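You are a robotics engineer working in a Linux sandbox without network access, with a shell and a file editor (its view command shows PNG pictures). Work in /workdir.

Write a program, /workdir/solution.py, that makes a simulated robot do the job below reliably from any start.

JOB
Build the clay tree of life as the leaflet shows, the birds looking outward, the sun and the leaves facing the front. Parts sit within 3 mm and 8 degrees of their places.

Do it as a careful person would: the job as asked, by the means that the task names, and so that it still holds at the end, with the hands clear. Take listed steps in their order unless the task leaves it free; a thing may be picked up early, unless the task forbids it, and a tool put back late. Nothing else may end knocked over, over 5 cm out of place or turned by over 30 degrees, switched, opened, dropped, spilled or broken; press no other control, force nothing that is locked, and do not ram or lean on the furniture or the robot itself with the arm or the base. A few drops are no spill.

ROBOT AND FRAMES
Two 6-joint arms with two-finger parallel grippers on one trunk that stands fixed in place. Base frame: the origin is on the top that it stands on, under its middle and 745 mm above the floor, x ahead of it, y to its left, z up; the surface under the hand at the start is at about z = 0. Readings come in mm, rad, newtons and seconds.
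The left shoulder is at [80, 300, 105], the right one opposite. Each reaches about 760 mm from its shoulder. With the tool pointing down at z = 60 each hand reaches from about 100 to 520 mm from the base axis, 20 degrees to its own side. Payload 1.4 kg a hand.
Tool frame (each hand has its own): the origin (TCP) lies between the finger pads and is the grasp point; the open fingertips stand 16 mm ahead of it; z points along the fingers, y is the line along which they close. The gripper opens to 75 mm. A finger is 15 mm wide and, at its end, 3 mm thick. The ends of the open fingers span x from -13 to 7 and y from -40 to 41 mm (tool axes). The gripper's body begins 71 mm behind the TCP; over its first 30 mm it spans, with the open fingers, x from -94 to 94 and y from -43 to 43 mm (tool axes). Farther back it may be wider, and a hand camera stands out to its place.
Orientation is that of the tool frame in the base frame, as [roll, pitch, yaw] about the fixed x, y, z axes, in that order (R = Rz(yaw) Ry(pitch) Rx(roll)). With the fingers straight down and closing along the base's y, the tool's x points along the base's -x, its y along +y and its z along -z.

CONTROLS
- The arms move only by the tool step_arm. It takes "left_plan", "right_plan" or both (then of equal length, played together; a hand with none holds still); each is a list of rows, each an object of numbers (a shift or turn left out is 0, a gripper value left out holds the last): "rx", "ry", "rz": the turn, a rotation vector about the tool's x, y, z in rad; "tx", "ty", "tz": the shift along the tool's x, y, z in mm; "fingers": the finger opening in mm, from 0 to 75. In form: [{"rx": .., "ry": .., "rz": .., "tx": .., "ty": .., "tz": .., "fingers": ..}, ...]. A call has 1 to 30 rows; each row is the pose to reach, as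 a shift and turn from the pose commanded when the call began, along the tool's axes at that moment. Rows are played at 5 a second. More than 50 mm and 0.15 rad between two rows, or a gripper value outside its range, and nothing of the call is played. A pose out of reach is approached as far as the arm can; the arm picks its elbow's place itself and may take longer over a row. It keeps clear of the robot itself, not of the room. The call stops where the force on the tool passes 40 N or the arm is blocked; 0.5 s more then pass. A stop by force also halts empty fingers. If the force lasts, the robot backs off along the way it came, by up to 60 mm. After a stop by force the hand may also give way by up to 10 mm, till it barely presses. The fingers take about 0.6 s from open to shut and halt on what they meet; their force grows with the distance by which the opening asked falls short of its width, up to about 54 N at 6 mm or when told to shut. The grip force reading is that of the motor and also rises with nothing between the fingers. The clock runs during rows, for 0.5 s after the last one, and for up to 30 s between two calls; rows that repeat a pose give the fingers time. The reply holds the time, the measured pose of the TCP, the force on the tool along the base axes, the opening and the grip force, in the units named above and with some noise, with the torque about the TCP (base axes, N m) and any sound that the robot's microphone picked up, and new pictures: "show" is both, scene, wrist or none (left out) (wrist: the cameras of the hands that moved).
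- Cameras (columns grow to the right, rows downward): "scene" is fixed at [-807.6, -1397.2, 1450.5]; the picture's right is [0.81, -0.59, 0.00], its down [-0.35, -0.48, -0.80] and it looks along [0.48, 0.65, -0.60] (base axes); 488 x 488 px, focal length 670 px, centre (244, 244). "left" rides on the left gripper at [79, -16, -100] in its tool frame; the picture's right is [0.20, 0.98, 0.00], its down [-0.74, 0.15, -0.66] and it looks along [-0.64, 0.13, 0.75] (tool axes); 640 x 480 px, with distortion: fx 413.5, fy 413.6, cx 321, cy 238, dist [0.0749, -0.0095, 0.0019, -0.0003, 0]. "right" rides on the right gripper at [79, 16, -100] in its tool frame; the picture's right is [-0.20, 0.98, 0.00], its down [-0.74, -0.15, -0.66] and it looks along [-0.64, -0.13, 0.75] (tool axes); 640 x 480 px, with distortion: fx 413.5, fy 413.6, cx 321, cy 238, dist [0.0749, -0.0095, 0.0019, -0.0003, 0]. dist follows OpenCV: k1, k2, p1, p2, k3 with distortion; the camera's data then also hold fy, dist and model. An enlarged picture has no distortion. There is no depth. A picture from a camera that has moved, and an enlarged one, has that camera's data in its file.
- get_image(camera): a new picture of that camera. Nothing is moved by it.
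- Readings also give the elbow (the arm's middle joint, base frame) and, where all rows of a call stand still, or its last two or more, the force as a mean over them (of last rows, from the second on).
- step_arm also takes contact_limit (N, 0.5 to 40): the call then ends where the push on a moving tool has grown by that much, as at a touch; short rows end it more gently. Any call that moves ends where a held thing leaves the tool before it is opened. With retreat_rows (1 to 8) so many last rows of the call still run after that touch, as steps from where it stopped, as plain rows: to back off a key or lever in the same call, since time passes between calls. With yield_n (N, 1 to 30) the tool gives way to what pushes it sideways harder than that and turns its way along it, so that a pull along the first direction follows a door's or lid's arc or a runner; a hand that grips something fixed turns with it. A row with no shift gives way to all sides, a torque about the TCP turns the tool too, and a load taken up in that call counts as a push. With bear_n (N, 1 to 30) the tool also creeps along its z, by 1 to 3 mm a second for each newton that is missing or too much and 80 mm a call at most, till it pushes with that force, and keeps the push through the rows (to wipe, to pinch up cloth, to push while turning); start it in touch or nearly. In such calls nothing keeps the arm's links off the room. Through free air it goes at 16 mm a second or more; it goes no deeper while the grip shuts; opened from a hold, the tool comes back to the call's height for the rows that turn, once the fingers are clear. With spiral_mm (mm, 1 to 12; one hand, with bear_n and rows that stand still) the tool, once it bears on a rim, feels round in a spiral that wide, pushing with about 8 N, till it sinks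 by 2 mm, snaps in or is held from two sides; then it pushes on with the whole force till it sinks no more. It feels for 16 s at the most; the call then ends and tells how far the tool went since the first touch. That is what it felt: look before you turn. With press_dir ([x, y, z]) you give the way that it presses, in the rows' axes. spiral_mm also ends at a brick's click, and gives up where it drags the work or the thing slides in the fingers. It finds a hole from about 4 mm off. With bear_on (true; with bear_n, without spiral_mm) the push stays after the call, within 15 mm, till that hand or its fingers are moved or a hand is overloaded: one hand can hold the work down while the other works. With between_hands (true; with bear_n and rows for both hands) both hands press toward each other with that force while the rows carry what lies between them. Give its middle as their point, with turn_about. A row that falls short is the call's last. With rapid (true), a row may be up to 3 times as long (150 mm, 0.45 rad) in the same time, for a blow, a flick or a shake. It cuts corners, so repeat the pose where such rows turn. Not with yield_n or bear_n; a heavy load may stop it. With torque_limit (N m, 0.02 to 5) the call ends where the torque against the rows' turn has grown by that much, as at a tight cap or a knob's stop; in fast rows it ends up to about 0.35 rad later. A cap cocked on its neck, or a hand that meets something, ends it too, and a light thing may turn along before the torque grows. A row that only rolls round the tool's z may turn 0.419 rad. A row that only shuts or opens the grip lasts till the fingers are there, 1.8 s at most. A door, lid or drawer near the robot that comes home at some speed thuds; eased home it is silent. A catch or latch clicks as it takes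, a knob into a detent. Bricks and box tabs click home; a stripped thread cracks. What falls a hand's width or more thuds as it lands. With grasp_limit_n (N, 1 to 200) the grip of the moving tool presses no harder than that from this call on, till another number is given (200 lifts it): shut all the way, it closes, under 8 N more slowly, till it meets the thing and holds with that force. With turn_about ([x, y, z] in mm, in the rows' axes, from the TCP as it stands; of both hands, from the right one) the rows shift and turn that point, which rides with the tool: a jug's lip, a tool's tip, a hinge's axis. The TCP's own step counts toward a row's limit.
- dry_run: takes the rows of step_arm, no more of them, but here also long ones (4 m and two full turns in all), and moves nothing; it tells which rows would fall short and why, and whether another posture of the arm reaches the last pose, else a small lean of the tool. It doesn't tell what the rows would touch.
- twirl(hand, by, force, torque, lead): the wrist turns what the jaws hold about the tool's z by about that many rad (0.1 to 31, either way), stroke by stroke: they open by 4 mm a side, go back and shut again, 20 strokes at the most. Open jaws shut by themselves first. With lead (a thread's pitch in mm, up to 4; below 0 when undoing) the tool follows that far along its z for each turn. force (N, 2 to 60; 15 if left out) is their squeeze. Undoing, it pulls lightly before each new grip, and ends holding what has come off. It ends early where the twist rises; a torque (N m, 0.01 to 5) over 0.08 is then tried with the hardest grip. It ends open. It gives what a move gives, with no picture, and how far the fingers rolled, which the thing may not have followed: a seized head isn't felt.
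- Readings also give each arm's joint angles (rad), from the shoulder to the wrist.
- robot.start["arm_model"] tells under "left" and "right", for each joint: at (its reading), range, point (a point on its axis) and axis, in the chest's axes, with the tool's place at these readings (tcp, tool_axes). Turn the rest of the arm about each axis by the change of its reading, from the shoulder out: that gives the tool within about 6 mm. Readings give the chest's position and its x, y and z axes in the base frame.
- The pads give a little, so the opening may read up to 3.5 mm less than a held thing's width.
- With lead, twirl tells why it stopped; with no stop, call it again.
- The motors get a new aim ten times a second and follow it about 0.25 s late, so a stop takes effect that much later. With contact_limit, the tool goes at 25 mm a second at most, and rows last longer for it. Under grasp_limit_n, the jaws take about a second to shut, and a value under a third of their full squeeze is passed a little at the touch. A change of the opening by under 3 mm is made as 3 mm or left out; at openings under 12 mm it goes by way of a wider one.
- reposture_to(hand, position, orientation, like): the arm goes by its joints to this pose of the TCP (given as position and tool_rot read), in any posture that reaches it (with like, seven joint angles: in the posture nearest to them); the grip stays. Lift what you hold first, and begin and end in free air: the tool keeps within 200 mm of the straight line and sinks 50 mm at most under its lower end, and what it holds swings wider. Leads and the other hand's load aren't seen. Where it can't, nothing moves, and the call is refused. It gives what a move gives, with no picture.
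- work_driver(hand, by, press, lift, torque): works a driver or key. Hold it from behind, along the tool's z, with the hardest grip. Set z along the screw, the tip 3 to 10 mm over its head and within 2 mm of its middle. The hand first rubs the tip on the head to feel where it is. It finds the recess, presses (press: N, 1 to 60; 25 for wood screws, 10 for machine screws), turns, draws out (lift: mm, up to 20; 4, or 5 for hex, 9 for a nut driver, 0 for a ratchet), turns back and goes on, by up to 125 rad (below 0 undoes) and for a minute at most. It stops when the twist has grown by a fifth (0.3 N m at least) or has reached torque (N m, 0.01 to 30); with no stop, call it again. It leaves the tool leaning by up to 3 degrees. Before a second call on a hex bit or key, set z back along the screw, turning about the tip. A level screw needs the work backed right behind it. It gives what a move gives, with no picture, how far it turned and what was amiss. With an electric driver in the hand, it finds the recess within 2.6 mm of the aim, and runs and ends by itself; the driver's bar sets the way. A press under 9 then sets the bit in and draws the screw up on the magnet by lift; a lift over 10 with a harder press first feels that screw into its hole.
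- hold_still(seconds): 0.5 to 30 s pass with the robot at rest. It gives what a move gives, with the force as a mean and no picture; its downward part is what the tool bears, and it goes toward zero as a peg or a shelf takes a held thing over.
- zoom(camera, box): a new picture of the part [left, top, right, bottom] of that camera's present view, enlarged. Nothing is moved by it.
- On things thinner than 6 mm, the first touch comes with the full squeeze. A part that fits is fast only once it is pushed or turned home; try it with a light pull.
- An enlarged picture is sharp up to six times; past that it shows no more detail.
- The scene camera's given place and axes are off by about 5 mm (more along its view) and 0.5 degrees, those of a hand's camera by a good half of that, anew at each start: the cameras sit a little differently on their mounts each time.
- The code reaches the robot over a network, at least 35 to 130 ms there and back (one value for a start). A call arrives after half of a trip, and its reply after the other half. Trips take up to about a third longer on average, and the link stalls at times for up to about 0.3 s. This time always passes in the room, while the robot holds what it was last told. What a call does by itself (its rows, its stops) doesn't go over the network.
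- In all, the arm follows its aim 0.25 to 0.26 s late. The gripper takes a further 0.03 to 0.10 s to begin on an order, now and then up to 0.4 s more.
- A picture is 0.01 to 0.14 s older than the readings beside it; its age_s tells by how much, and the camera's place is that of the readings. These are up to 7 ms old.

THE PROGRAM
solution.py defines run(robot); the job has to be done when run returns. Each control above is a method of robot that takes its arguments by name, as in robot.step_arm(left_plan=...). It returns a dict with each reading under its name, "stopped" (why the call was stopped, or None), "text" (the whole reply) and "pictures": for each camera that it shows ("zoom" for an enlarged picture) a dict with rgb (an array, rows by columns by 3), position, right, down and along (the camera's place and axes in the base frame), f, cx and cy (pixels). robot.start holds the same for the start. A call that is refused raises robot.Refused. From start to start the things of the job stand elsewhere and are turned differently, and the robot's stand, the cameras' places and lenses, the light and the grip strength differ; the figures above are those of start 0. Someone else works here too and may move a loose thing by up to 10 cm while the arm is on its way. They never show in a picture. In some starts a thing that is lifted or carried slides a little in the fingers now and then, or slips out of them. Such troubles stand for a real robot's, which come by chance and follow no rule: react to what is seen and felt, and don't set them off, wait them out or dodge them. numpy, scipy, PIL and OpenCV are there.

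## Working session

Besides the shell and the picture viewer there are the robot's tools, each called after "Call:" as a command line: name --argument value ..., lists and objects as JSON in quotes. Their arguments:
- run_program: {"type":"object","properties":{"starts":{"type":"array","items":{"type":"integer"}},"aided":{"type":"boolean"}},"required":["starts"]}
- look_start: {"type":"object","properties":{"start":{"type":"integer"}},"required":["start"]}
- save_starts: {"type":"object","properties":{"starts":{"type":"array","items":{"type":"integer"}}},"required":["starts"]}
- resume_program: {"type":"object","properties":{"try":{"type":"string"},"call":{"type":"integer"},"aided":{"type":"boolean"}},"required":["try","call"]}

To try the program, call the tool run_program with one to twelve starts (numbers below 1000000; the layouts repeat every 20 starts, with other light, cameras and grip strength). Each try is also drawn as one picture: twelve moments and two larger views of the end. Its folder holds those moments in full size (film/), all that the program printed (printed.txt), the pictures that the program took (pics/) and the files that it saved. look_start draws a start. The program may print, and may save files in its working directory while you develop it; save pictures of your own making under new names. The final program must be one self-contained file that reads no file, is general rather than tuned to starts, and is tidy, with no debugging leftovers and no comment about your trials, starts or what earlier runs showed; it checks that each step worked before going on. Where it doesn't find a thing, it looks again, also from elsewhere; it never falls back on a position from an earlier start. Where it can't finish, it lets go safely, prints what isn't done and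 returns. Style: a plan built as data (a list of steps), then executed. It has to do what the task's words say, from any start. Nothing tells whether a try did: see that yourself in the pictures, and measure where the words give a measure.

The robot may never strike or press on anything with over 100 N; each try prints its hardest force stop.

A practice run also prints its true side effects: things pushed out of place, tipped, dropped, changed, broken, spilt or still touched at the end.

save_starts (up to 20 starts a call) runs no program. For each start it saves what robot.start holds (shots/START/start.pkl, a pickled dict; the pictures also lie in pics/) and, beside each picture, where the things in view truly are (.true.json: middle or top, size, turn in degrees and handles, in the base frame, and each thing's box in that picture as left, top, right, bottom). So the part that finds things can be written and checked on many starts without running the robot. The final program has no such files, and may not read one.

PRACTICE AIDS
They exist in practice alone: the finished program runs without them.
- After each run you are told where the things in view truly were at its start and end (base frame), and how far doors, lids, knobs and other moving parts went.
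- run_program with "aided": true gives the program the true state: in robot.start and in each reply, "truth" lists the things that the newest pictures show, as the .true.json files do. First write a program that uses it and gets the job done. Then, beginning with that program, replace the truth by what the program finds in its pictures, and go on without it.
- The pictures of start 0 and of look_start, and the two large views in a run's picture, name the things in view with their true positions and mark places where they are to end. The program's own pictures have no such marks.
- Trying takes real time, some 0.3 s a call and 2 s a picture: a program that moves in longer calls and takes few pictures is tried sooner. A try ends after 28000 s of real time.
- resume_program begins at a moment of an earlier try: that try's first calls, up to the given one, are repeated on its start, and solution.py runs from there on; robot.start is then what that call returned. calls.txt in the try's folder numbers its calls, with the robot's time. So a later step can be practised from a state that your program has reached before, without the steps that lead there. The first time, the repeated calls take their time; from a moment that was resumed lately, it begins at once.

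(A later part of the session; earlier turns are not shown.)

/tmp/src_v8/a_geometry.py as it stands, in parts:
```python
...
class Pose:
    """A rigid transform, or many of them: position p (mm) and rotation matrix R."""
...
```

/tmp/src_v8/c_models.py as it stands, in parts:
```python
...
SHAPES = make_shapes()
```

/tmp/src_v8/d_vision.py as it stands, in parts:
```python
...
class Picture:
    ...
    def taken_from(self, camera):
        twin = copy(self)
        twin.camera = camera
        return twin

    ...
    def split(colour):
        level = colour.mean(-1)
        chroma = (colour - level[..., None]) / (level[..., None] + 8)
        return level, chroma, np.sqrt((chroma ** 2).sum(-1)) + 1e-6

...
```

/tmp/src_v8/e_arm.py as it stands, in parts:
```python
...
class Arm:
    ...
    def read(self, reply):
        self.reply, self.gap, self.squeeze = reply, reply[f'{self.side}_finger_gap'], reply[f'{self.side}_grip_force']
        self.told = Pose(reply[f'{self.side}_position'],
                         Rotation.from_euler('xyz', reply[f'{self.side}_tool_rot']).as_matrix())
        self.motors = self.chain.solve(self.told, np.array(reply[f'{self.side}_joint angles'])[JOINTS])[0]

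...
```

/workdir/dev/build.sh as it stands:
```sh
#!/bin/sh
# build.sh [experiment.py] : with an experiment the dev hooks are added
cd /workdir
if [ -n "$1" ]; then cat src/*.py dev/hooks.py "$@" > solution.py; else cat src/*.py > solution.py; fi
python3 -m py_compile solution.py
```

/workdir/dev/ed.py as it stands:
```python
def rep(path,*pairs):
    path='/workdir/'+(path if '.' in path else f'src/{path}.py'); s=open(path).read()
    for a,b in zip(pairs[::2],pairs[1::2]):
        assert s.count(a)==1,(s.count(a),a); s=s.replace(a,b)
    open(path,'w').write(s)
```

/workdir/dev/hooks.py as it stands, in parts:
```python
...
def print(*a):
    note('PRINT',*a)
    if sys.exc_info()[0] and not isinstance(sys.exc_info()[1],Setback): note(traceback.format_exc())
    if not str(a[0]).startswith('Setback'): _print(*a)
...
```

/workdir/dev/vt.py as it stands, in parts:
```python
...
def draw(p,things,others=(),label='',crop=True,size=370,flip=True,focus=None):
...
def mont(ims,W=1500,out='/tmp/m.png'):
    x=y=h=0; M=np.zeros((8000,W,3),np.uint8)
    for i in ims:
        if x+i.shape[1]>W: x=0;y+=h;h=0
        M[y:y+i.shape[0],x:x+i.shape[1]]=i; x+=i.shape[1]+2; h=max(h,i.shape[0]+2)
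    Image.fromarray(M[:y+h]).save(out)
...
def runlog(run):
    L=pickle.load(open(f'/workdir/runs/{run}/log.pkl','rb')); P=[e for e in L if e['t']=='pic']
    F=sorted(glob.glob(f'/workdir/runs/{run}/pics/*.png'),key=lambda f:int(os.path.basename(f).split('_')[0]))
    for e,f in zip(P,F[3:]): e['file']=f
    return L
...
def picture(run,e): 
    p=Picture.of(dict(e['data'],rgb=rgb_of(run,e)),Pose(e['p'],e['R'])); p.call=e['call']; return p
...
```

Call:
run_program --starts '[3,26,30,33,35,40,112,117]' --aided true

```text
start 3: the program ran to its end; ended at 2160 s after 872 calls; force stops 0; side effects: none; picture: runs/027_start3/film.png
truly, at the start (base frame, mm): tree trunk middle [330.0, 95.0, 90.0], turned -90.0 degrees; long bough middle [460.0, 315.0, 35.0], turned -90.0 degrees; trunk bead middle [330.0, 462.0, 29.0], turned -90.0 degrees; short bough middle [460.0, -260.0, 32.0], turned -90.0 degrees; clay sun middle [330.0, -342.0, 47.0], turned -90.0 degrees; clay leaf middle [330.0, 289.0, 37.0], turned -90.0 degrees; pink clay flower middle [245.0, 346.0, 33.0], turned -90.0 degrees; candle holder middle [245.0, 288.0, 29.0], turned -90.0 degrees; yellow clay flower middle [245.0, 404.0, 33.0], turned -90.0 degrees; clay bird middle [330.0, 347.0, 37.0], turned -90.0 degrees; thin candle middle [245.0, 462.0, 47.0], turned -90.0 degrees; clay leaf middle [245.0, -283.0, 37.0], turned -90.0 degrees; candle holder middle [330.0, -226.0, 29.0], turned -90.0 degrees; clay bird middle [245.0, -225.0, 37.0], turned -90.0 degrees; thin candle middle [245.0, -342.0, 47.0], turned -90.0 degrees; clay pear middle [330.0, 404.0, 33.0], turned -90.0 degrees
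truly, at the end (base frame, mm): tree trunk middle [330.0, 95.0, 90.0], turned -90.0 degrees; long bough middle [333.0, 95.0, 95.0], turned -90.0 degrees; trunk bead middle [333.0, 95.0, 111.0], turned 166.0 degrees; short bough middle [333.0, 95.0, 154.0], turned -90.0 degrees; clay sun middle [332.0, 96.0, 191.0], turned -90.0 degrees; clay leaf middle [333.0, 151.0, 101.0], turned -91.0 degrees; pink clay flower middle [332.0, 196.0, 107.0], turned -105.0 degrees; candle holder middle [332.0, 244.0, 123.0], turned -85.0 degrees; yellow clay flower middle [333.0, 146.0, 165.0], turned 119.0 degrees; clay bird middle [333.0, 189.0, 187.0], turned 90.0 degrees; thin candle middle [332.0, 244.0, 163.0], turned -151.0 degrees; clay leaf middle [333.0, 41.0, 101.0], turned -89.0 degrees; pink clay flower middle [333.0, -4.0, 107.0], turned -91.0 degrees; candle holder middle [334.0, -52.0, 123.0], turned -86.0 degrees; yellow clay flower middle [333.0, 46.0, 165.0], turned -106.0 degrees; clay bird middle [332.0, 3.0, 187.0], turned -89.0 degrees
ok left to do: []

start 26: the program ran to its end; ended at 3241 s after 1235 calls; force stops 0; side effects: none; picture: runs/027_start26/film.png
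truly, at the start (base frame, mm): tree trunk middle [330.0, 95.0, 90.0], turned -90.0 degrees; long bough middle [460.0, 315.0, 35.0], turned -90.0 degrees; trunk bead middle [330.0, 462.0, 29.0], turned -90.0 degrees; short bough middle [460.0, -260.0, 32.0], turned -90.0 degrees; clay sun middle [330.0, -342.0, 47.0], turned -90.0 degrees; clay leaf middle [330.0, 289.0, 37.0], turned -90.0 degrees; pink clay flower middle [245.0, 346.0, 33.0], turned -90.0 degrees; candle holder middle [245.0, 288.0, 29.0], turned -90.0 degrees; yellow clay flower middle [245.0, 404.0, 33.0], turned -90.0 degrees; clay bird middle [330.0, 347.0, 37.0], turned -90.0 degrees; thin candle middle [245.0, 462.0, 47.0], turned -90.0 degrees; clay leaf middle [245.0, -283.0, 37.0], turned -90.0 degrees; pink clay flower middle [330.0, -168.0, 33.0], turned -90.0 degrees; candle holder middle [330.0, -226.0, 29.0], turned -90.0 degrees; yellow clay flower middle [245.0, -168.0, 33.0], turned -90.0 degrees; clay bird middle [245.0, -225.0, 37.0], turned -90.0 degrees
truly, at the end (base frame, mm): tree trunk middle [330.0, 95.0, 90.0], turned -90.0 degrees; long bough middle [333.0, 95.0, 95.0], turned -90.0 degrees; short bough middle [333.0, 95.0, 154.0], turned -90.0 degrees; pink clay flower middle [333.0, 195.0, 107.0], turned -105.0 degrees; candle holder middle [333.0, 243.0, 123.0], turned -109.0 degrees; yellow clay flower middle [333.0, 146.0, 165.0], turned 119.0 degrees; clay bird middle [333.0, 188.0, 187.0], turned 90.0 degrees; thin candle middle [333.0, 243.0, 163.0], turned -161.0 degrees; clay leaf middle [333.0, 41.0, 101.0], turned -90.0 degrees; pink clay flower middle [333.0, -5.0, 107.0], turned -89.0 degrees; candle holder middle [333.0, -54.0, 123.0], turned -85.0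 degrees; clay bird middle [332.0, 2.0, 187.0], turned -90.0 degrees; thin candle middle [333.0, -54.0, 163.0], turned 74.0 degrees; clay pear middle [299.0, 135.0, 37.0], turned 128.0 degrees; clay apple middle [299.0, 55.0, 35.0], turned 34.0 degrees; teal t-shirt middle [326.0, -512.0, 36.0], its own corners (two of the hem, then the upper outer ends) [[331.0, -591.0, 5.0], [322.0, -519.0, 5.0], [424.0, -463.0, 5.0], [249.0, -567.0, 5.0]], the middle of its top edge [349.0, -428.0, 9.0], 21% lying open
ok left to do: []

start 30: the program ran to its end; ended at 2180 s after 884 calls; force stops 0; side effects: none; picture: runs/027_start30/film.png
truly, at the start (base frame, mm): tree trunk middle [330.0, 95.0, 90.0], turned -90.0 degrees; long bough middle [460.0, 315.0, 35.0], turned -90.0 degrees; trunk bead middle [330.0, 462.0, 29.0], turned -90.0 degrees; short bough middle [460.0, -260.0, 32.0], turned -90.0 degrees; clay sun middle [330.0, -342.0, 47.0], turned -90.0 degrees; clay leaf middle [330.0, 289.0, 37.0], turned -90.0 degrees; pink clay flower middle [245.0, 346.0, 33.0], turned -90.0 degrees; candle holder middle [245.0, 288.0, 29.0], turned -90.0 degrees; yellow clay flower middle [245.0, 404.0, 33.0], turned -90.0 degrees; clay bird middle [330.0, 347.0, 37.0], turned -90.0 degrees; thin candle middle [245.0, 462.0, 47.0], turned -90.0 degrees; clay leaf middle [245.0, -283.0, 37.0], turned -90.0 degrees; candle holder middle [330.0, -226.0, 29.0], turned -90.0 degrees; clay bird middle [245.0, -225.0, 37.0], turned -90.0 degrees; thin candle middle [245.0, -342.0, 47.0], turned -90.0 degrees; clay pear middle [330.0, 404.0, 33.0], turned -90.0 degrees
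truly, at the end (base frame, mm): tree trunk middle [331.0, 96.0, 90.0], turned -90.0 degrees; long bough middle [333.0, 96.0, 95.0], turned -90.0 degrees; trunk bead middle [334.0, 97.0, 111.0], turned 162.0 degrees; short bough middle [333.0, 96.0, 154.0], turned -91.0 degrees; clay sun middle [333.0, 96.0, 191.0], turned -90.0 degrees; clay leaf middle [334.0, 152.0, 101.0], turned -91.0 degrees; pink clay flower middle [334.0, 197.0, 107.0], turned -105.0 degrees; candle holder middle [334.0, 245.0, 123.0], turned -106.0 degrees; yellow clay flower middle [334.0, 146.0, 165.0], turned 119.0 degrees; clay bird middle [334.0, 190.0, 187.0], turned 89.0 degrees; thin candle middle [333.0, 245.0, 163.0], turned -155.0 degrees; clay leaf middle [332.0, 42.0, 101.0], turned -91.0 degrees; pink clay flower middle [332.0, -3.0, 107.0], turned -90.0 degrees; candle holder middle [332.0, -52.0, 123.0], turned -46.0 degrees; yellow clay flower middle [332.0, 47.0, 165.0], turned -60.0 degrees; clay bird middle [332.0, 3.0, 187.0], turned -90.0 degrees
ok left to do: []

start 33: the program ran to its end; ended at 2188 s after 916 calls; force stops 0; side effects: none; picture: runs/027_start33/film.png
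truly, at the start (base frame, mm): tree trunk middle [330.0, 95.0, 90.0], turned -90.0 degrees; long bough middle [460.0, 315.0, 35.0], turned -90.0 degrees; trunk bead middle [330.0, 462.0, 29.0], turned -90.0 degrees; short bough middle [460.0, -260.0, 32.0], turned -90.0 degrees; clay sun middle [330.0, -342.0, 47.0], turned -90.0 degrees; clay leaf middle [330.0, 289.0, 37.0], turned -90.0 degrees; pink clay flower middle [245.0, 346.0, 33.0], turned -90.0 degrees; candle holder middle [245.0, 288.0, 29.0], turned -90.0 degrees; yellow clay flower middle [245.0, 404.0, 33.0], turned -90.0 degrees; clay bird middle [330.0, 347.0, 37.0], turned -90.0 degrees; thin candle middle [245.0, 462.0, 47.0], turned -90.0 degrees; clay leaf middle [245.0, -283.0, 37.0], turned -90.0 degrees; candle holder middle [330.0, -226.0, 29.0], turned -90.0 degrees; yellow clay flower middle [245.0, -168.0, 33.0], turned -90.0 degrees; thin candle middle [245.0, -342.0, 47.0], turned -90.0 degrees; clay pear middle [330.0, 404.0, 33.0], turned -90.0 degrees
truly, at the end (base frame, mm): tree trunk middle [330.0, 95.0, 90.0], turned -90.0 degrees; long bough middle [333.0, 95.0, 95.0], turned -90.0 degrees; trunk bead middle [332.0, 95.0, 111.0], turned 162.0 degrees; short bough middle [332.0, 95.0, 154.0], turned -90.0 degrees; clay sun middle [332.0, 95.0, 191.0], turned -90.0 degrees; clay leaf middle [333.0, 150.0, 101.0], turned -91.0 degrees; pink clay flower middle [333.0, 195.0, 107.0], turned -104.0 degrees; candle holder middle [333.0, 243.0, 123.0], turned -83.0 degrees; yellow clay flower middle [333.0, 145.0, 165.0], turned 134.0 degrees; clay bird middle [332.0, 188.0, 187.0], turned 89.0 degrees; thin candle middle [333.0, 243.0, 163.0], turned -150.0 degrees; clay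 leaf middle [333.0, 41.0, 101.0], turned -90.0 degrees; pink clay flower middle [333.0, -5.0, 107.0], turned -87.0 degrees; candle holder middle [332.0, -53.0, 123.0], turned -85.0 degrees; yellow clay flower middle [332.0, 45.0, 165.0], turned -58.0 degrees; clay bird middle [332.0, 2.0, 187.0], turned -89.0 degrees
ok left to do: []

start 35: the program ran to its end; ended at 2193 s after 940 calls; force stops 0; side effects: none; picture: runs/027_start35/film.png
truly, at the start (base frame, mm): tree trunk middle [330.0, 95.0, 90.0], turned -90.0 degrees; long bough middle [460.0, 315.0, 35.0], turned -90.0 degrees; trunk bead middle [330.0, 462.0, 29.0], turned -90.0 degrees; short bough middle [460.0, -260.0, 32.0], turned -90.0 degrees; clay sun middle [330.0, -342.0, 47.0], turned -90.0 degrees; clay leaf middle [330.0, 289.0, 37.0], turned -90.0 degrees; pink clay flower middle [245.0, 346.0, 33.0], turned -90.0 degrees; candle holder middle [245.0, 288.0, 29.0], turned -90.0 degrees; yellow clay flower middle [245.0, 404.0, 33.0], turned -90.0 degrees; clay bird middle [330.0, 347.0, 37.0], turned -90.0 degrees; thin candle middle [245.0, 462.0, 47.0], turned -90.0 degrees; clay leaf middle [245.0, -283.0, 37.0], turned -90.0 degrees; candle holder middle [330.0, -226.0, 29.0], turned -90.0 degrees; clay bird middle [245.0, -225.0, 37.0], turned -90.0 degrees; thin candle middle [245.0, -342.0, 47.0], turned -90.0 degrees; clay pear middle [330.0, 404.0, 33.0], turned -90.0 degrees
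truly, at the end (base frame, mm): tree trunk middle [330.0, 95.0, 90.0], turned -90.0 degrees; long bough middle [333.0, 95.0, 95.0], turned -90.0 degrees; trunk bead middle [333.0, 95.0, 111.0], turned 164.0 degrees; short bough middle [333.0, 94.0, 154.0], turned -90.0 degrees; clay sun middle [332.0, 95.0, 191.0], turned -90.0 degrees; clay leaf middle [333.0, 150.0, 101.0], turned -91.0 degrees; pink clay flower middle [334.0, 194.0, 107.0], turned -106.0 degrees; candle holder middle [333.0, 243.0, 123.0], turned -107.0 degrees; yellow clay flower middle [333.0, 145.0, 165.0], turned 120.0 degrees; clay bird middle [333.0, 188.0, 187.0], turned 90.0 degrees; thin candle middle [333.0, 243.0, 163.0], turned -156.0 degrees; clay leaf middle [333.0, 40.0, 101.0], turned -89.0 degrees; pink clay flower middle [333.0, -5.0, 107.0], turned -88.0 degrees; candle holder middle [332.0, -54.0, 123.0], turned -51.0 degrees; yellow clay flower middle [333.0, 45.0, 165.0], turned -102.0 degrees; clay bird middle [333.0, 1.0, 187.0], turned -89.0 degrees
ok left to do: []

start 40: the program ran to its end; ended at 2030 s after 823 calls; force stops 0; side effects: none; picture: runs/027_start40/film.png
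truly, at the start (base frame, mm): tree trunk middle [330.0, 95.0, 90.0], turned -90.0 degrees; long bough middle [460.0, 315.0, 35.0], turned -90.0 degrees; trunk bead middle [330.0, 462.0, 29.0], turned -90.0 degrees; short bough middle [460.0, -260.0, 32.0], turned -90.0 degrees; clay sun middle [330.0, -342.0, 47.0], turned -90.0 degrees; clay leaf middle [330.0, 289.0, 37.0], turned -90.0 degrees; pink clay flower middle [245.0, 346.0, 33.0], turned -90.0 degrees; candle holder middle [245.0, 288.0, 29.0], turned -90.0 degrees; yellow clay flower middle [245.0, 404.0, 33.0], turned -90.0 degrees; clay bird middle [330.0, 347.0, 37.0], turned -90.0 degrees; thin candle middle [245.0, 462.0, 47.0], turned -90.0 degrees; clay leaf middle [245.0, -283.0, 37.0], turned -90.0 degrees; pink clay flower middle [330.0, -168.0, 33.0], turned -90.0 degrees; candle holder middle [330.0, -226.0, 29.0], turned -90.0 degrees; clay bird middle [245.0, -225.0, 37.0], turned -90.0 degrees; thin candle middle [245.0, -342.0, 47.0], turned -90.0 degrees
truly, at the end (base frame, mm): tree trunk middle [330.0, 95.0, 90.0], turned -90.0 degrees; long bough middle [332.0, 95.0, 95.0], turned -90.0 degrees; trunk bead middle [332.0, 94.0, 111.0], turned 165.0 degrees; short bough middle [333.0, 95.0, 154.0], turned -91.0 degrees; clay sun middle [332.0, 95.0, 191.0], turned -91.0 degrees; clay leaf middle [332.0, 151.0, 101.0], turned -90.0 degrees; pink clay flower middle [333.0, 195.0, 107.0], turned -108.0 degrees; candle holder middle [332.0, 243.0, 123.0], turned -82.0 degrees; yellow clay flower middle [334.0, 145.0, 165.0], turned 118.0 degrees; clay bird middle [334.0, 188.0, 187.0], turned 89.0 degrees; thin candle middle [332.0, 243.0, 163.0], turned -152.0 degrees; clay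 leaf middle [332.0, 41.0, 101.0], turned -90.0 degrees; pink clay flower middle [332.0, -5.0, 107.0], turned -91.0 degrees; candle holder middle [332.0, -52.0, 123.0], turned -86.0 degrees; yellow clay flower middle [332.0, 45.0, 165.0], turned -106.0 degrees; clay bird middle [332.0, 2.0, 187.0], turned -90.0 degrees
ok left to do: []

start 112: the program ran to its end; ended at 1955 s after 815 calls; force stops 0; side effects: none; picture: runs/027_start112/film.png
truly, at the start (base frame, mm): tree trunk middle [330.0, 95.0, 90.0], turned -90.0 degrees; long bough middle [460.0, 315.0, 35.0], turned -90.0 degrees; trunk bead middle [330.0, 462.0, 29.0], turned -90.0 degrees; short bough middle [460.0, -260.0, 32.0], turned -90.0 degrees; clay sun middle [330.0, -342.0, 47.0], turned -90.0 degrees; clay leaf middle [330.0, 289.0, 37.0], turned -90.0 degrees; pink clay flower middle [245.0, 346.0, 33.0], turned -90.0 degrees; candle holder middle [245.0, 288.0, 29.0], turned -90.0 degrees; yellow clay flower middle [245.0, 404.0, 33.0], turned -90.0 degrees; clay bird middle [330.0, 347.0, 37.0], turned -90.0 degrees; thin candle middle [245.0, 462.0, 47.0], turned -90.0 degrees; clay leaf middle [245.0, -283.0, 37.0], turned -90.0 degrees; pink clay flower middle [330.0, -168.0, 33.0], turned -90.0 degrees; candle holder middle [330.0, -226.0, 29.0], turned -90.0 degrees; yellow clay flower middle [245.0, -168.0, 33.0], turned -90.0 degrees; clay bird middle [245.0, -225.0, 37.0], turned -90.0 degrees
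truly, at the end (base frame, mm): tree trunk middle [330.0, 95.0, 90.0], turned -90.0 degrees; long bough middle [332.0, 96.0, 95.0], turned -90.0 degrees; trunk bead middle [332.0, 95.0, 111.0], turned 161.0 degrees; short bough middle [333.0, 95.0, 154.0], turned -90.0 degrees; clay sun middle [333.0, 96.0, 191.0], turned -90.0 degrees; clay leaf middle [333.0, 151.0, 101.0], turned -90.0 degrees; pink clay flower middle [332.0, 196.0, 107.0], turned -107.0 degrees; candle holder middle [332.0, 243.0, 123.0], turned -89.0 degrees; yellow clay flower middle [333.0, 145.0, 165.0], turned 118.0 degrees; clay bird middle [333.0, 189.0, 187.0], turned 89.0 degrees; thin candle middle [332.0, 244.0, 163.0], turned -160.0 degrees; clay leaf middle [333.0, 42.0, 101.0], turned -90.0 degrees; pink clay flower middle [333.0, -4.0, 107.0], turned -93.0 degrees; candle holder middle [333.0, -52.0, 123.0], turned -85.0 degrees; yellow clay flower middle [332.0, 46.0, 165.0], turned -104.0 degrees; clay bird middle [332.0, 3.0, 187.0], turned -89.0 degrees
ok left to do: []

start 117: the program ran to its end; ended at 2572 s after 1054 calls; force stops 0; side effects: none; picture: runs/027_start117/film.png
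truly, at the start (base frame, mm): tree trunk middle [330.0, 95.0, 90.0], turned -90.0 degrees; long bough middle [460.0, 315.0, 35.0], turned -90.0 degrees; trunk bead middle [330.0, 462.0, 29.0], turned -90.0 degrees; short bough middle [460.0, -260.0, 32.0], turned -90.0 degrees; clay sun middle [330.0, -342.0, 47.0], turned -90.0 degrees; clay leaf middle [330.0, 289.0, 37.0], turned -90.0 degrees; pink clay flower middle [245.0, 346.0, 33.0], turned -90.0 degrees; candle holder middle [245.0, 288.0, 29.0], turned -90.0 degrees; yellow clay flower middle [245.0, 404.0, 33.0], turned -90.0 degrees; clay bird middle [330.0, 347.0, 37.0], turned -90.0 degrees; thin candle middle [245.0, 462.0, 47.0], turned -90.0 degrees; clay leaf middle [245.0, -283.0, 37.0], turned -90.0 degrees; pink clay flower middle [330.0, -168.0, 33.0], turned -90.0 degrees; candle holder middle [330.0, -226.0, 29.0], turned -90.0 degrees; yellow clay flower middle [245.0, -168.0, 33.0], turned -90.0 degrees; clay bird middle [245.0, -225.0, 37.0], turned -90.0 degrees
truly, at the end (base frame, mm): tree trunk middle [330.0, 95.0, 90.0], turned -90.0 degrees; long bough middle [332.0, 95.0, 95.0], turned -90.0 degrees; trunk bead middle [332.0, 95.0, 111.0], turned 159.0 degrees; short bough middle [333.0, 95.0, 154.0], turned -90.0 degrees; clay sun middle [332.0, 95.0, 191.0], turned -91.0 degrees; clay leaf middle [332.0, 151.0, 101.0], turned -90.0 degrees; pink clay flower middle [332.0, 195.0, 107.0], turned -106.0 degrees; candle holder middle [331.0, 243.0, 123.0], turned -106.0 degrees; yellow clay flower middle [333.0, 145.0, 165.0], turned 119.0 degrees; clay bird middle [333.0, 188.0, 187.0], turned 90.0 degrees; thin candle middle [331.0, 243.0, 163.0], turned -154.0 degrees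; clay leaf middle [332.0, 41.0, 101.0], turned -91.0 degrees; pink clay flower middle [333.0, -4.0, 107.0], turned -89.0 degrees; candle holder middle [333.0, -52.0, 123.0], turned -88.0 degrees; yellow clay flower middle [333.0, 45.0, 165.0], turned -106.0 degrees; clay bird middle [332.0, 2.0, 187.0], turned -90.0 degrees
ok left to do: []
```

```bash
cd /workdir; for r in runs/027_*; do echo "== $r"; grep -h "PRINT\|SHOVE\|SHIFT\|REDIRECT" $r/log.txt | cut -c1-170; awk '/STEP/ {s=$3" "$4} /CHECK/ && s ~ /candle/ {print "   ", s, $0}' $r/log.txt | sed 's/offsets.*gap/gap/' | cut -c1-130; done
```

```text
== runs/027_start112
[815] PRINT ok left to do: []
    left candle [752]  CHECK xy [0.1 0.2] over -2.80 lean [0.1 -0.3] yaw 0.00 gap 28.10 chi 14/2/2/9
    right candle [795]  CHECK xy [-0.2 -0.1] over -0.13 lean [-0.1 -0.1] yaw 0.00 gap 28.10 chi 0/0/0/0
== runs/027_start117
[512]  REDIRECT to mat [245.5 -33.5  0. ] tilt 0.00 cost 5.86
[531] PRINT Setback: the left arm stopped: stopped in row 6 (left hand): the held thing left the tool; the commanded pose is now the measured one.
[875] PRINT Setback: the candle does not sit right.
[904] PRINT Setback: the candle does not sit right.
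[1004] PRINT Setback: the candle does not sit right.
[1054] PRINT ok left to do: []
    left candle [833]  CHECK xy [-0. -0.3] over -0.05 lean [0. 0.1] yaw 0.00 gap 28.10 chi 0/0/0/1
    right candle [875]  CHECK xy [-0.3 -0.3] over -3.60 lean [0. -0.1] yaw -0.00 gap 28.10 chi 3/0/0/1
    right candle [904]  CHECK xy [-0.2 0.1] over -3.79 lean [0. -0.] yaw -0.00 gap 28.10 chi 0/0/0/0
    right candle [1004]  CHECK xy [-0. -0.1] over -4.00 lean [0.1 -0.1] yaw 0.00 gap 28.10 chi 0/0/1/0
    right candle [1034]  CHECK xy [-0.3 -0.3] over -3.49 lean [0. -0.1] yaw 0.00 gap 28.10 chi 0/0/0/0
== runs/027_start26
[161]  REDIRECT to mat [445.4 48.6  0. ] tilt 0.00 cost 1.26
[462] PRINT Setback: the left arm stopped: stopped in row 7 (left hand): the held thing left the tool; the commanded pose is now the measured one.
[798] PRINT Setback: the right arm stopped: out of reach.
[815]  REDIRECT to short bough [353.5 46.3 150.1] tilt 0.09 cost 1.38
[988] PRINT Setback: the candle does not sit right.
[1075] PRINT Setback: the candle does not sit right.
[1104] PRINT Setback: the candle does not sit right.
[1235] PRINT ok left to do: []
    left candle [988]  CHECK xy [-0.1 0.2] over -3.72 lean [0.3 -0.3] yaw -0.00 gap 28.10 chi 0/0/1/1
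    left candle [1025]  CHECK xy [-0.2 0. ] over -0.40 lean [-0.1 -0. ] yaw -0.00 gap 28.10 chi 0/0/0/1
    right candle [1075]  CHECK xy [0. -0.1] over -3.87 lean [-0.  0.1] yaw 0.00 gap 28.10 chi 0/0/0/0
    right candle [1104]  CHECK xy [-0.2 -0.3] over -3.85 lean [-0.1 0.1] yaw -0.00 gap 28.10 chi 0/0/0/0
    right candle [1215]  CHECK xy [-0. -0.2] over -0.32 lean [-0.  0.1] yaw 0.00 gap 28.10 chi 0/0/0/0
== runs/027_start3
[872] PRINT ok left to do: []
    left candle [803]  CHECK xy [-0.4 0.2] over -2.52 lean [-0. -0.] yaw 0.00 gap 28.10 chi 10/1/1/5
    right candle [850]  CHECK xy [-0.1 0. ] over -0.39 lean [0.1 0. ] yaw 0.00 gap 28.10 chi 0/0/0/0
== runs/027_start30
[884] PRINT ok left to do: []
    left candle [815]  CHECK xy [-0.3 -0. ] over 0.40 lean [-0. -0.] yaw -0.00 gap 28.10 chi 0/0/0/1
    right candle [863]  CHECK xy [-0.1 0.4] over -0.24 lean [0.1 -0. ] yaw -0.00 gap 28.10 chi 0/0/0/1
== runs/027_start33
[845] PRINT Setback: the candle does not sit right.
[916] PRINT ok left to do: []
    left candle [798]  CHECK xy [0. 0.1] over -2.48 lean [0. -0.2] yaw 0.00 gap 28.10 chi 9/2/1/6
    right candle [845]  CHECK xy [-0.2 0.2] over -3.84 lean [0.1 -0.2] yaw -0.00 gap 28.10 chi 0/0/0/0
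    right candle [896]  CHECK xy [-0.  0.1] over -0.90 lean [-0. -0.1] yaw -0.00 gap 28.10 chi 0/0/0/1
== runs/027_start35
[778] PRINT Setback: the left arm stopped: out of reach.
[867] PRINT Setback: the candle does not sit right.
[940] PRINT ok left to do: []
    left candle [820]  CHECK xy [-0.3 0. ] over -2.79 lean [0.3 -0.1] yaw -0.00 gap 28.10 chi 8/0/0/3
    right candle [867]  CHECK xy [-0.1 0.5] over -3.68 lean [-0.1 0.1] yaw 0.00 gap 28.10 chi 0/0/0/0
    right candle [919]  CHECK xy [-0. -0.3] over -0.10 lean [-0.1 -0. ] yaw 0.00 gap 28.10 chi 0/0/0/0
== runs/027_start40
[823] PRINT ok left to do: []
    left candle [769]  CHECK xy [0.4 0. ] over -2.91 lean [0.3 -0.3] yaw -0.00 gap 28.20 chi 8/1/1/6
    right candle [803]  CHECK xy [-0.1 -0. ] over -0.45 lean [0.1 0.2] yaw 0.00 gap 28.20 chi 0/0/0/0
```

```bash
cd /workdir; for r in runs/027_*; do echo "== $r"; grep "  built " $r/log.txt | tail -18 | python3 -c "
import sys,re,numpy as np
rows=[]
for l in sys.stdin:
    m=re.search(r'built (.*?) \[(.*?)\] tilt (\S+) yaw (\S+)',l); p=np.array(m[2].split(),float); rows.append((m[1],np.linalg.norm(p),float(m[3]),abs(float(m[4]))))
print(len(rows),[(max(rows,key=lambda r:r[k])[0],round(float(max(r[k] for r in rows)),1)) for k in (1,2,3)])"; done; diff -r src /tmp/src_v8
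```

```text
== runs/027_start112
18 [('left candle', 2.8), ('left bird', 0.4), ('right bird', 0.7)]
== runs/027_start117
18 [('right candle', 3.5), ('left bird', 0.5), ('left leaf', 0.7)]
== runs/027_start26
18 [('apple', 0.8), ('right bird', 0.5), ('left leaf', 1.1)]
== runs/027_start3
18 [('left candle', 2.5), ('right bird', 0.5), ('left leaf', 1.7)]
== runs/027_start30
18 [('pear', 0.7), ('left leaf', 0.5), ('left leaf', 1.0)]
== runs/027_start33
18 [('left candle', 2.5), ('left bird', 0.5), ('left leaf', 1.9)]
== runs/027_start35
18 [('left candle', 2.8), ('left bird', 0.5), ('left leaf', 1.7)]
== runs/027_start40
18 [('left candle', 2.9), ('left leaf', 0.5), ('right leaf', 0.8)]
diff -r src/f_room.py /tmp/src_v8/f_room.py
5d4
< BENT = .35          # rad of bend that an elbow needs to follow its command
134d132
<             corner[2] = max(corner[2], BENT)
216c214
<         places = filter(fits, [k for k in np.argsort(rating) if miss[k] < 1 and postures[k, 2] > BENT][:800])
---
>         places = filter(fits, [k for k in np.argsort(rating) if miss[k] < 1][:800])
diff -r src/j_work.py /tmp/src_v8/j_work.py
162,163c162
<         top = 15 if arm.held else thing.shape.points[:, 2].max() - 15
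<         framed = np.vstack([centre + 24 * CUBE for centre in (self.mouth, thing.pose(15 * Z), thing.pose(top * Z))])
---
>         framed = np.r_[self.mouth + 24 * CUBE, thing.pose(15 * Z) + 24 * CUBE]
```

```bash
cd /workdir; grep -n "^\[87[45]\]" runs/027_start117/log.txt | cut -c1-170; cat > /tmp/c.py <<'EOF'
exec(open('/workdir/dev/vt.py').read())
ims=[]
for run,calls in (('027_start117',(875,)),('027_start3',(803,850)),('027_start33',(845,))):
    L=runlog(run); P={e['call']:e for e in L if e['t']=='pic'}
    for e in L:
        if e['t']=='fit' and e['call'] in calls and e['kind']=='candle':
            c,cam,_=e['pics'][0]; p=picture(run,P[c]).taken_from(Pose(*cam))
            for nm in ('guess','pose'):
                T=Pose(*e[nm]); im=draw(p,[(SHAPES['candle'],T)],label=f'{c} {nm} z{T.p[2]:.1f} s{e["score"]:.2f}',size=420); ims.append(im)
            print(run,c,e['search'],e['score'],Pose(*e['guess']).p,Pose(*e['pose']).p)
mont(ims[:24],W=1600)
EOF
dev/py /tmp/c.py
```

```text
1629:[875]  fit#1342 candle 0.66 d [0.8 0.2 -1.3] [-0.8 -0.1 -0.8]
1630:[875]  fit#1343 holder 0.64 d [-0.4 1.9 0.2] [0.2 0.1 0.4]
1631:[875]  fit#1344 holder 0.77 d [1.5 -0.9 -1. ] [-0.1 -0.1 -0.2]
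1632:[875]  fit#1345 candle 0.92 d [-0.5 0.4 -2.9] [-1.2 -1.1 -0.4]
1633:[875]  CHECK xy [-0.3 -0.3] over -3.60 lean [0. -0.1] yaw -0.00 offsets [1.1 0.3 -0.5] [-0.1 -0.9 -0.9] gap 28.10 chi 3/0/0/1
1634:[875] PRINT Setback: the candle does not sit right.
1635:[875] STATE c875 call 875 real 3435 cpu 345 {'reposture_to': 2, 'step_arm': 2632, 'get_image': 151, 'zoom': 212}
027_start117 874 0 0.6625879155843292 [332.59 -71.54 119.15] [333.43 -71.33 117.84]
027_start117 875 0 0.9211844859734173 [333.38 -71.16 119.04] [332.91 -70.75 116.18]
027_start3 802 0 0.7530551939198971 [350.55 244.32 118.64] [351.16 243.53 118.02]
027_start3 803 0 0.8806508188644547 [350.77 244.01 118.65] [349.48 243.64 116.16]
027_start3 849 0 0.6460354661034803 [352.02 -51.32 119.13] [352.34 -52.25 118.72]
027_start3 850 0 0.6980708547867157 [352.34 -51.25 119.08] [352.72 -51.44 118.63]
027_start33 844 0 0.8275114110005625 [352.45 -52.72 118.71] [353.19 -53.84 116.37]
027_start33 845 0 0.912781490676921 [353.34 -52.76 116.35] [353.17 -52.82 116.62]
```

View /tmp/m.png

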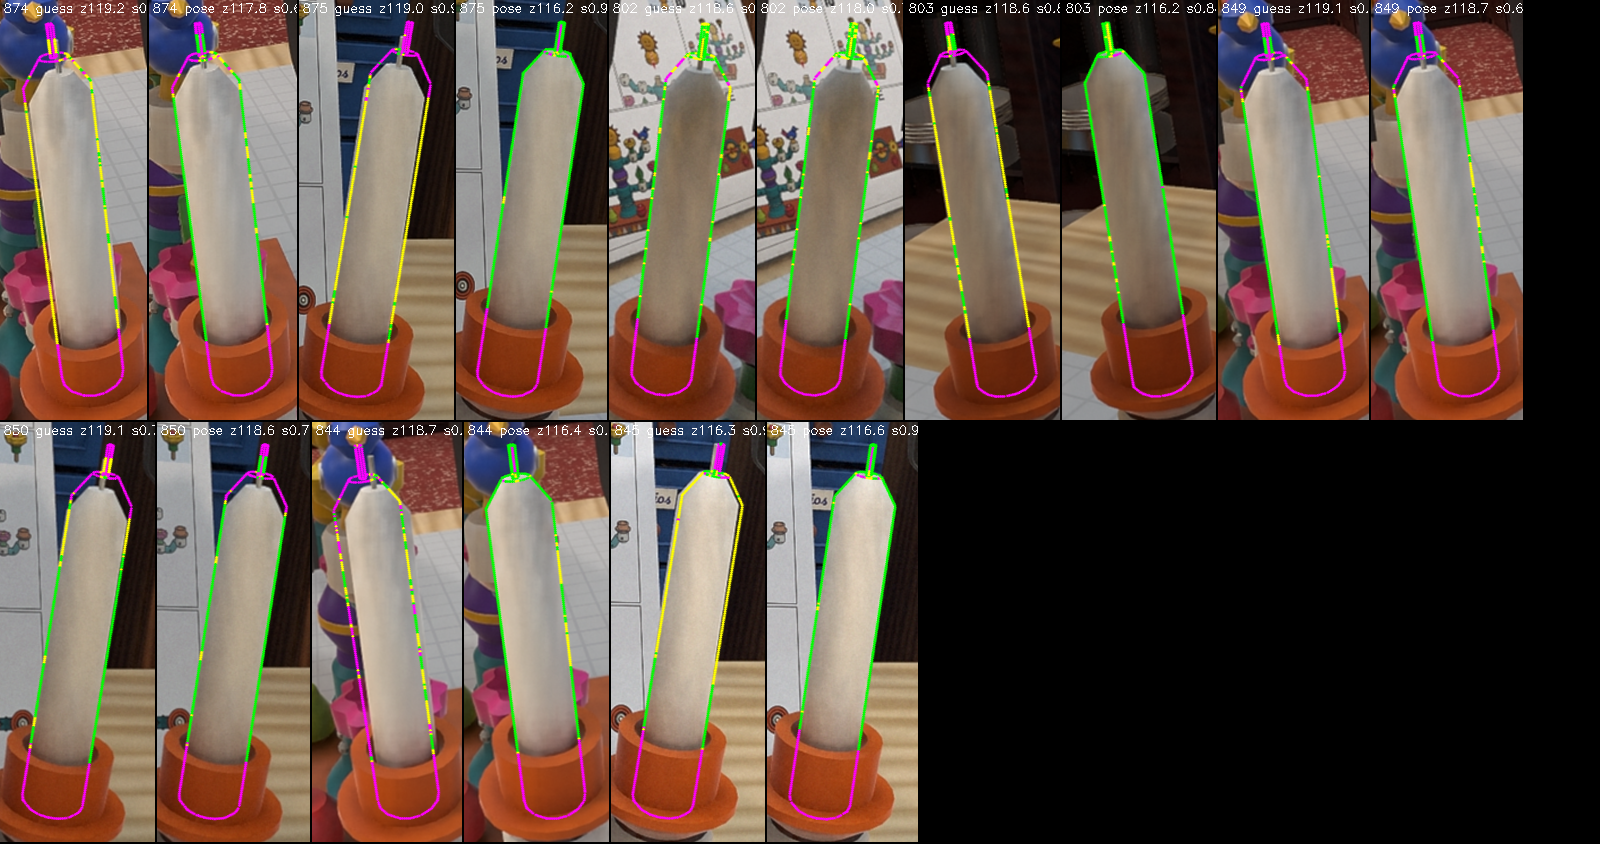

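```bash
cd /workdir; python3 - <<'EOF'
import sys; sys.path.insert(0,'/workdir/dev')
from ed import rep
rep('g_plan',"'left holder', (0, 0, 9), 22)","'left holder', (0, 0, 6), 22)","'right holder', (0, 0, 9), 22)","'right holder', (0, 0, 6), 22)")
rep('c_models',"""(7.4, 19.2), (7.4, 9),
            (0, 9)])),""","""(7.4, 19.2), (7.4, 6),
            (0, 6)])),""")
EOF
python3 - <<'EOF'
import re,glob,collections,numpy as np
D=collections.defaultdict(list)
for f in glob.glob('/workdir/runs/027_*/log.txt'):
    for l in open(f):
        if ' STEP ' in l: s=l.split('STEP ')[1].strip()
        m=re.search(r'CHECK xy \[(.*?)\] over (\S+)',l)
        if m: D[s].append(float(m[2]))
for k,v in D.items(): print(f'{k:22}',len(v),np.round([np.min(v),np.median(v),np.max(v)],2))
EOF
grep -B9 -A3 "PRINT Setback.*out of reach" runs/027_start26/log.txt runs/027_start35/log.txt | grep -v "fit#" | cut -d/ -f3- | cut -c1-260
```

```text
pear                   8 [0.08 0.11 0.14]
apple                  8 [0.58 0.74 0.82]
long bough             8 [-0.16 -0.04  0.05]
left leaf              8 [-0.28 -0.1  -0.02]
right leaf             16 [-0.09  0.06  0.84]
left pink flower       8 [-0.09 -0.05  0.06]
right pink flower      8 [-0.11  0.    0.05]
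left holder            8 [-0.1   0.02  0.1 ]
right holder           8 [0.   0.08 0.14]
bead                   8 [-0.18  0.03  0.14]
short bough            8 [-0.04  0.06  0.09]
sun                    8 [-0.69 -0.3   0.16]
left yellow flower     8 [-0.05  0.    0.04]
right yellow flower    8 [-0.14 -0.04  0.02]
left bird              8 [-0.12 -0.02  0.03]
right bird             8 [-0.24 -0.16 -0.12]
left candle            9 [-3.72 -2.52  0.4 ]
right candle           15 [-4.   -3.49 -0.1 ]
log.txt-[795]  CHECK xy [-0.3 -0.3] over -0.00 lean [-0. 0.] yaw -0.00 offsets [-0.2 0.9 -0.2] [-0.2 0.7 0.2] gap 47.20 chi 0/0/0/0
log.txt-[795] STATE 13 call 795 real 3566 cpu 436 {'reposture_to': 2, 'step_arm': 2655, 'get_image': 141, 'zoom': 243}
log.txt-[795] STEP right yellow flower
log.txt-[795] TAKE yellow flower [265.8 -167.7  17.4] left yaw -105 w 33 at [-0.3 -1.2 16. ] pitch 25 roll 0 cost 3.10 lies 1.17 
log.txt-[797] text step_arm ['right hand out of reach, approached as far as the arm can: row 5 (row 5: joint 4 at its end (1 is at the shoulder); short by 9.0 mm and 0.035 rad)']
log.txt:[798] PRINT Setback: the right arm stopped: out of reach.
log.txt-[798] STATE c798 call 798 real 3576 cpu 438 {'reposture_to': 3, 'step_arm': 2661, 'get_image': 141, 'zoom': 243}
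log.txt-[799]   fingers None gap 47.20 force 0.00
log.txt-[800]   fingers None gap 74.70 force 0.00
--
log.txt-[775]  CHECK xy [0.1 -0.6] over -0.18 lean [-0.1 0.3] yaw 0.92 offsets [-1.3 0.2 -0.1] [-1.9 -0.4 -1. ] gap 34.80 chi 0/0/0/0
log.txt-[775] STATE 16 call 775 real 3135 cpu 301 {'reposture_to': 2, 'step_arm': 2443, 'get_image': 122, 'zoom': 181}
log.txt-[775] STEP left candle
log.txt-[775] TAKE candle [246.2 463.4 -0.2] left yaw 3 w 14 at [4.4 0. 41.2] pitch 40 roll 0 cost 3.75 lies 0.36 
log.txt-[776]   fingers 28.00 gap 27.80 force 0.10
log.txt-[777] text step_arm ["left hand out of reach, approached as far as the arm can: row 21 (row 21: the arm can't take that pose from this posture; short by 7.0 mm and 0.035 rad)"]
log.txt:[778] PRINT Setback: the left arm stopped: out of reach.
log.txt-[778] STATE c778 call 778 real 3145 cpu 303 {'reposture_to': 3, 'step_arm': 2449, 'get_image': 122, 'zoom': 181}
log.txt-[779]   fingers None gap 27.80 force 0.10
log.txt-[780]   fingers None gap 74.90 force 0.10
```

```bash
cd /workdir; dev/py sim.py 021_start56/state_0.pkl 2>&1 | tail -4 | cut -c1-150; dev/build.sh; rm -rf /tmp/src_v10; cp -r src /tmp/src_v10; cp solution.py /tmp/solution_v10.py; awk 'length>120' solution.py | wc -l; grep -c "dev hooks\|pickle" solution.py; tail -8 solution.py
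```

```text
bird          [ 246. -245.   18.] left  yaw -90 pitch 35 w21 at[0, 0, 16] cost 3.0 tilt 0 watcher [-230. -115.  112.] angle 92 (4s)
candle        [246. 444.  -1.] left  yaw 1 pitch 45 w14 at[5, 0, 42] cost 3.8 tilt 0 watcher [-192. -170.  112.] angle 81 (4s)
candle        [ 246. -362.   -1.] right yaw -72 pitch 40 w14 at[2, -4, 41] cost 4.1 tilt 0 watcher [-209.  104.  154.] angle 85 (6s)
[((60, 0), 2), ((60, 2), 21), ((60, 3), 19), ((60, 4), 22), ((60, 5), 3), ((120, 4), 1), ((120, 7), 1)] 23.1 [1386]
0
0


def run(robot):
    job = Job(robot)
    if job.run():
        print('The tree is built.')
    else:
        print(f'Not done: {", ".join(step.name for step in job.remaining()) or "the last look over the tree"}.')
```

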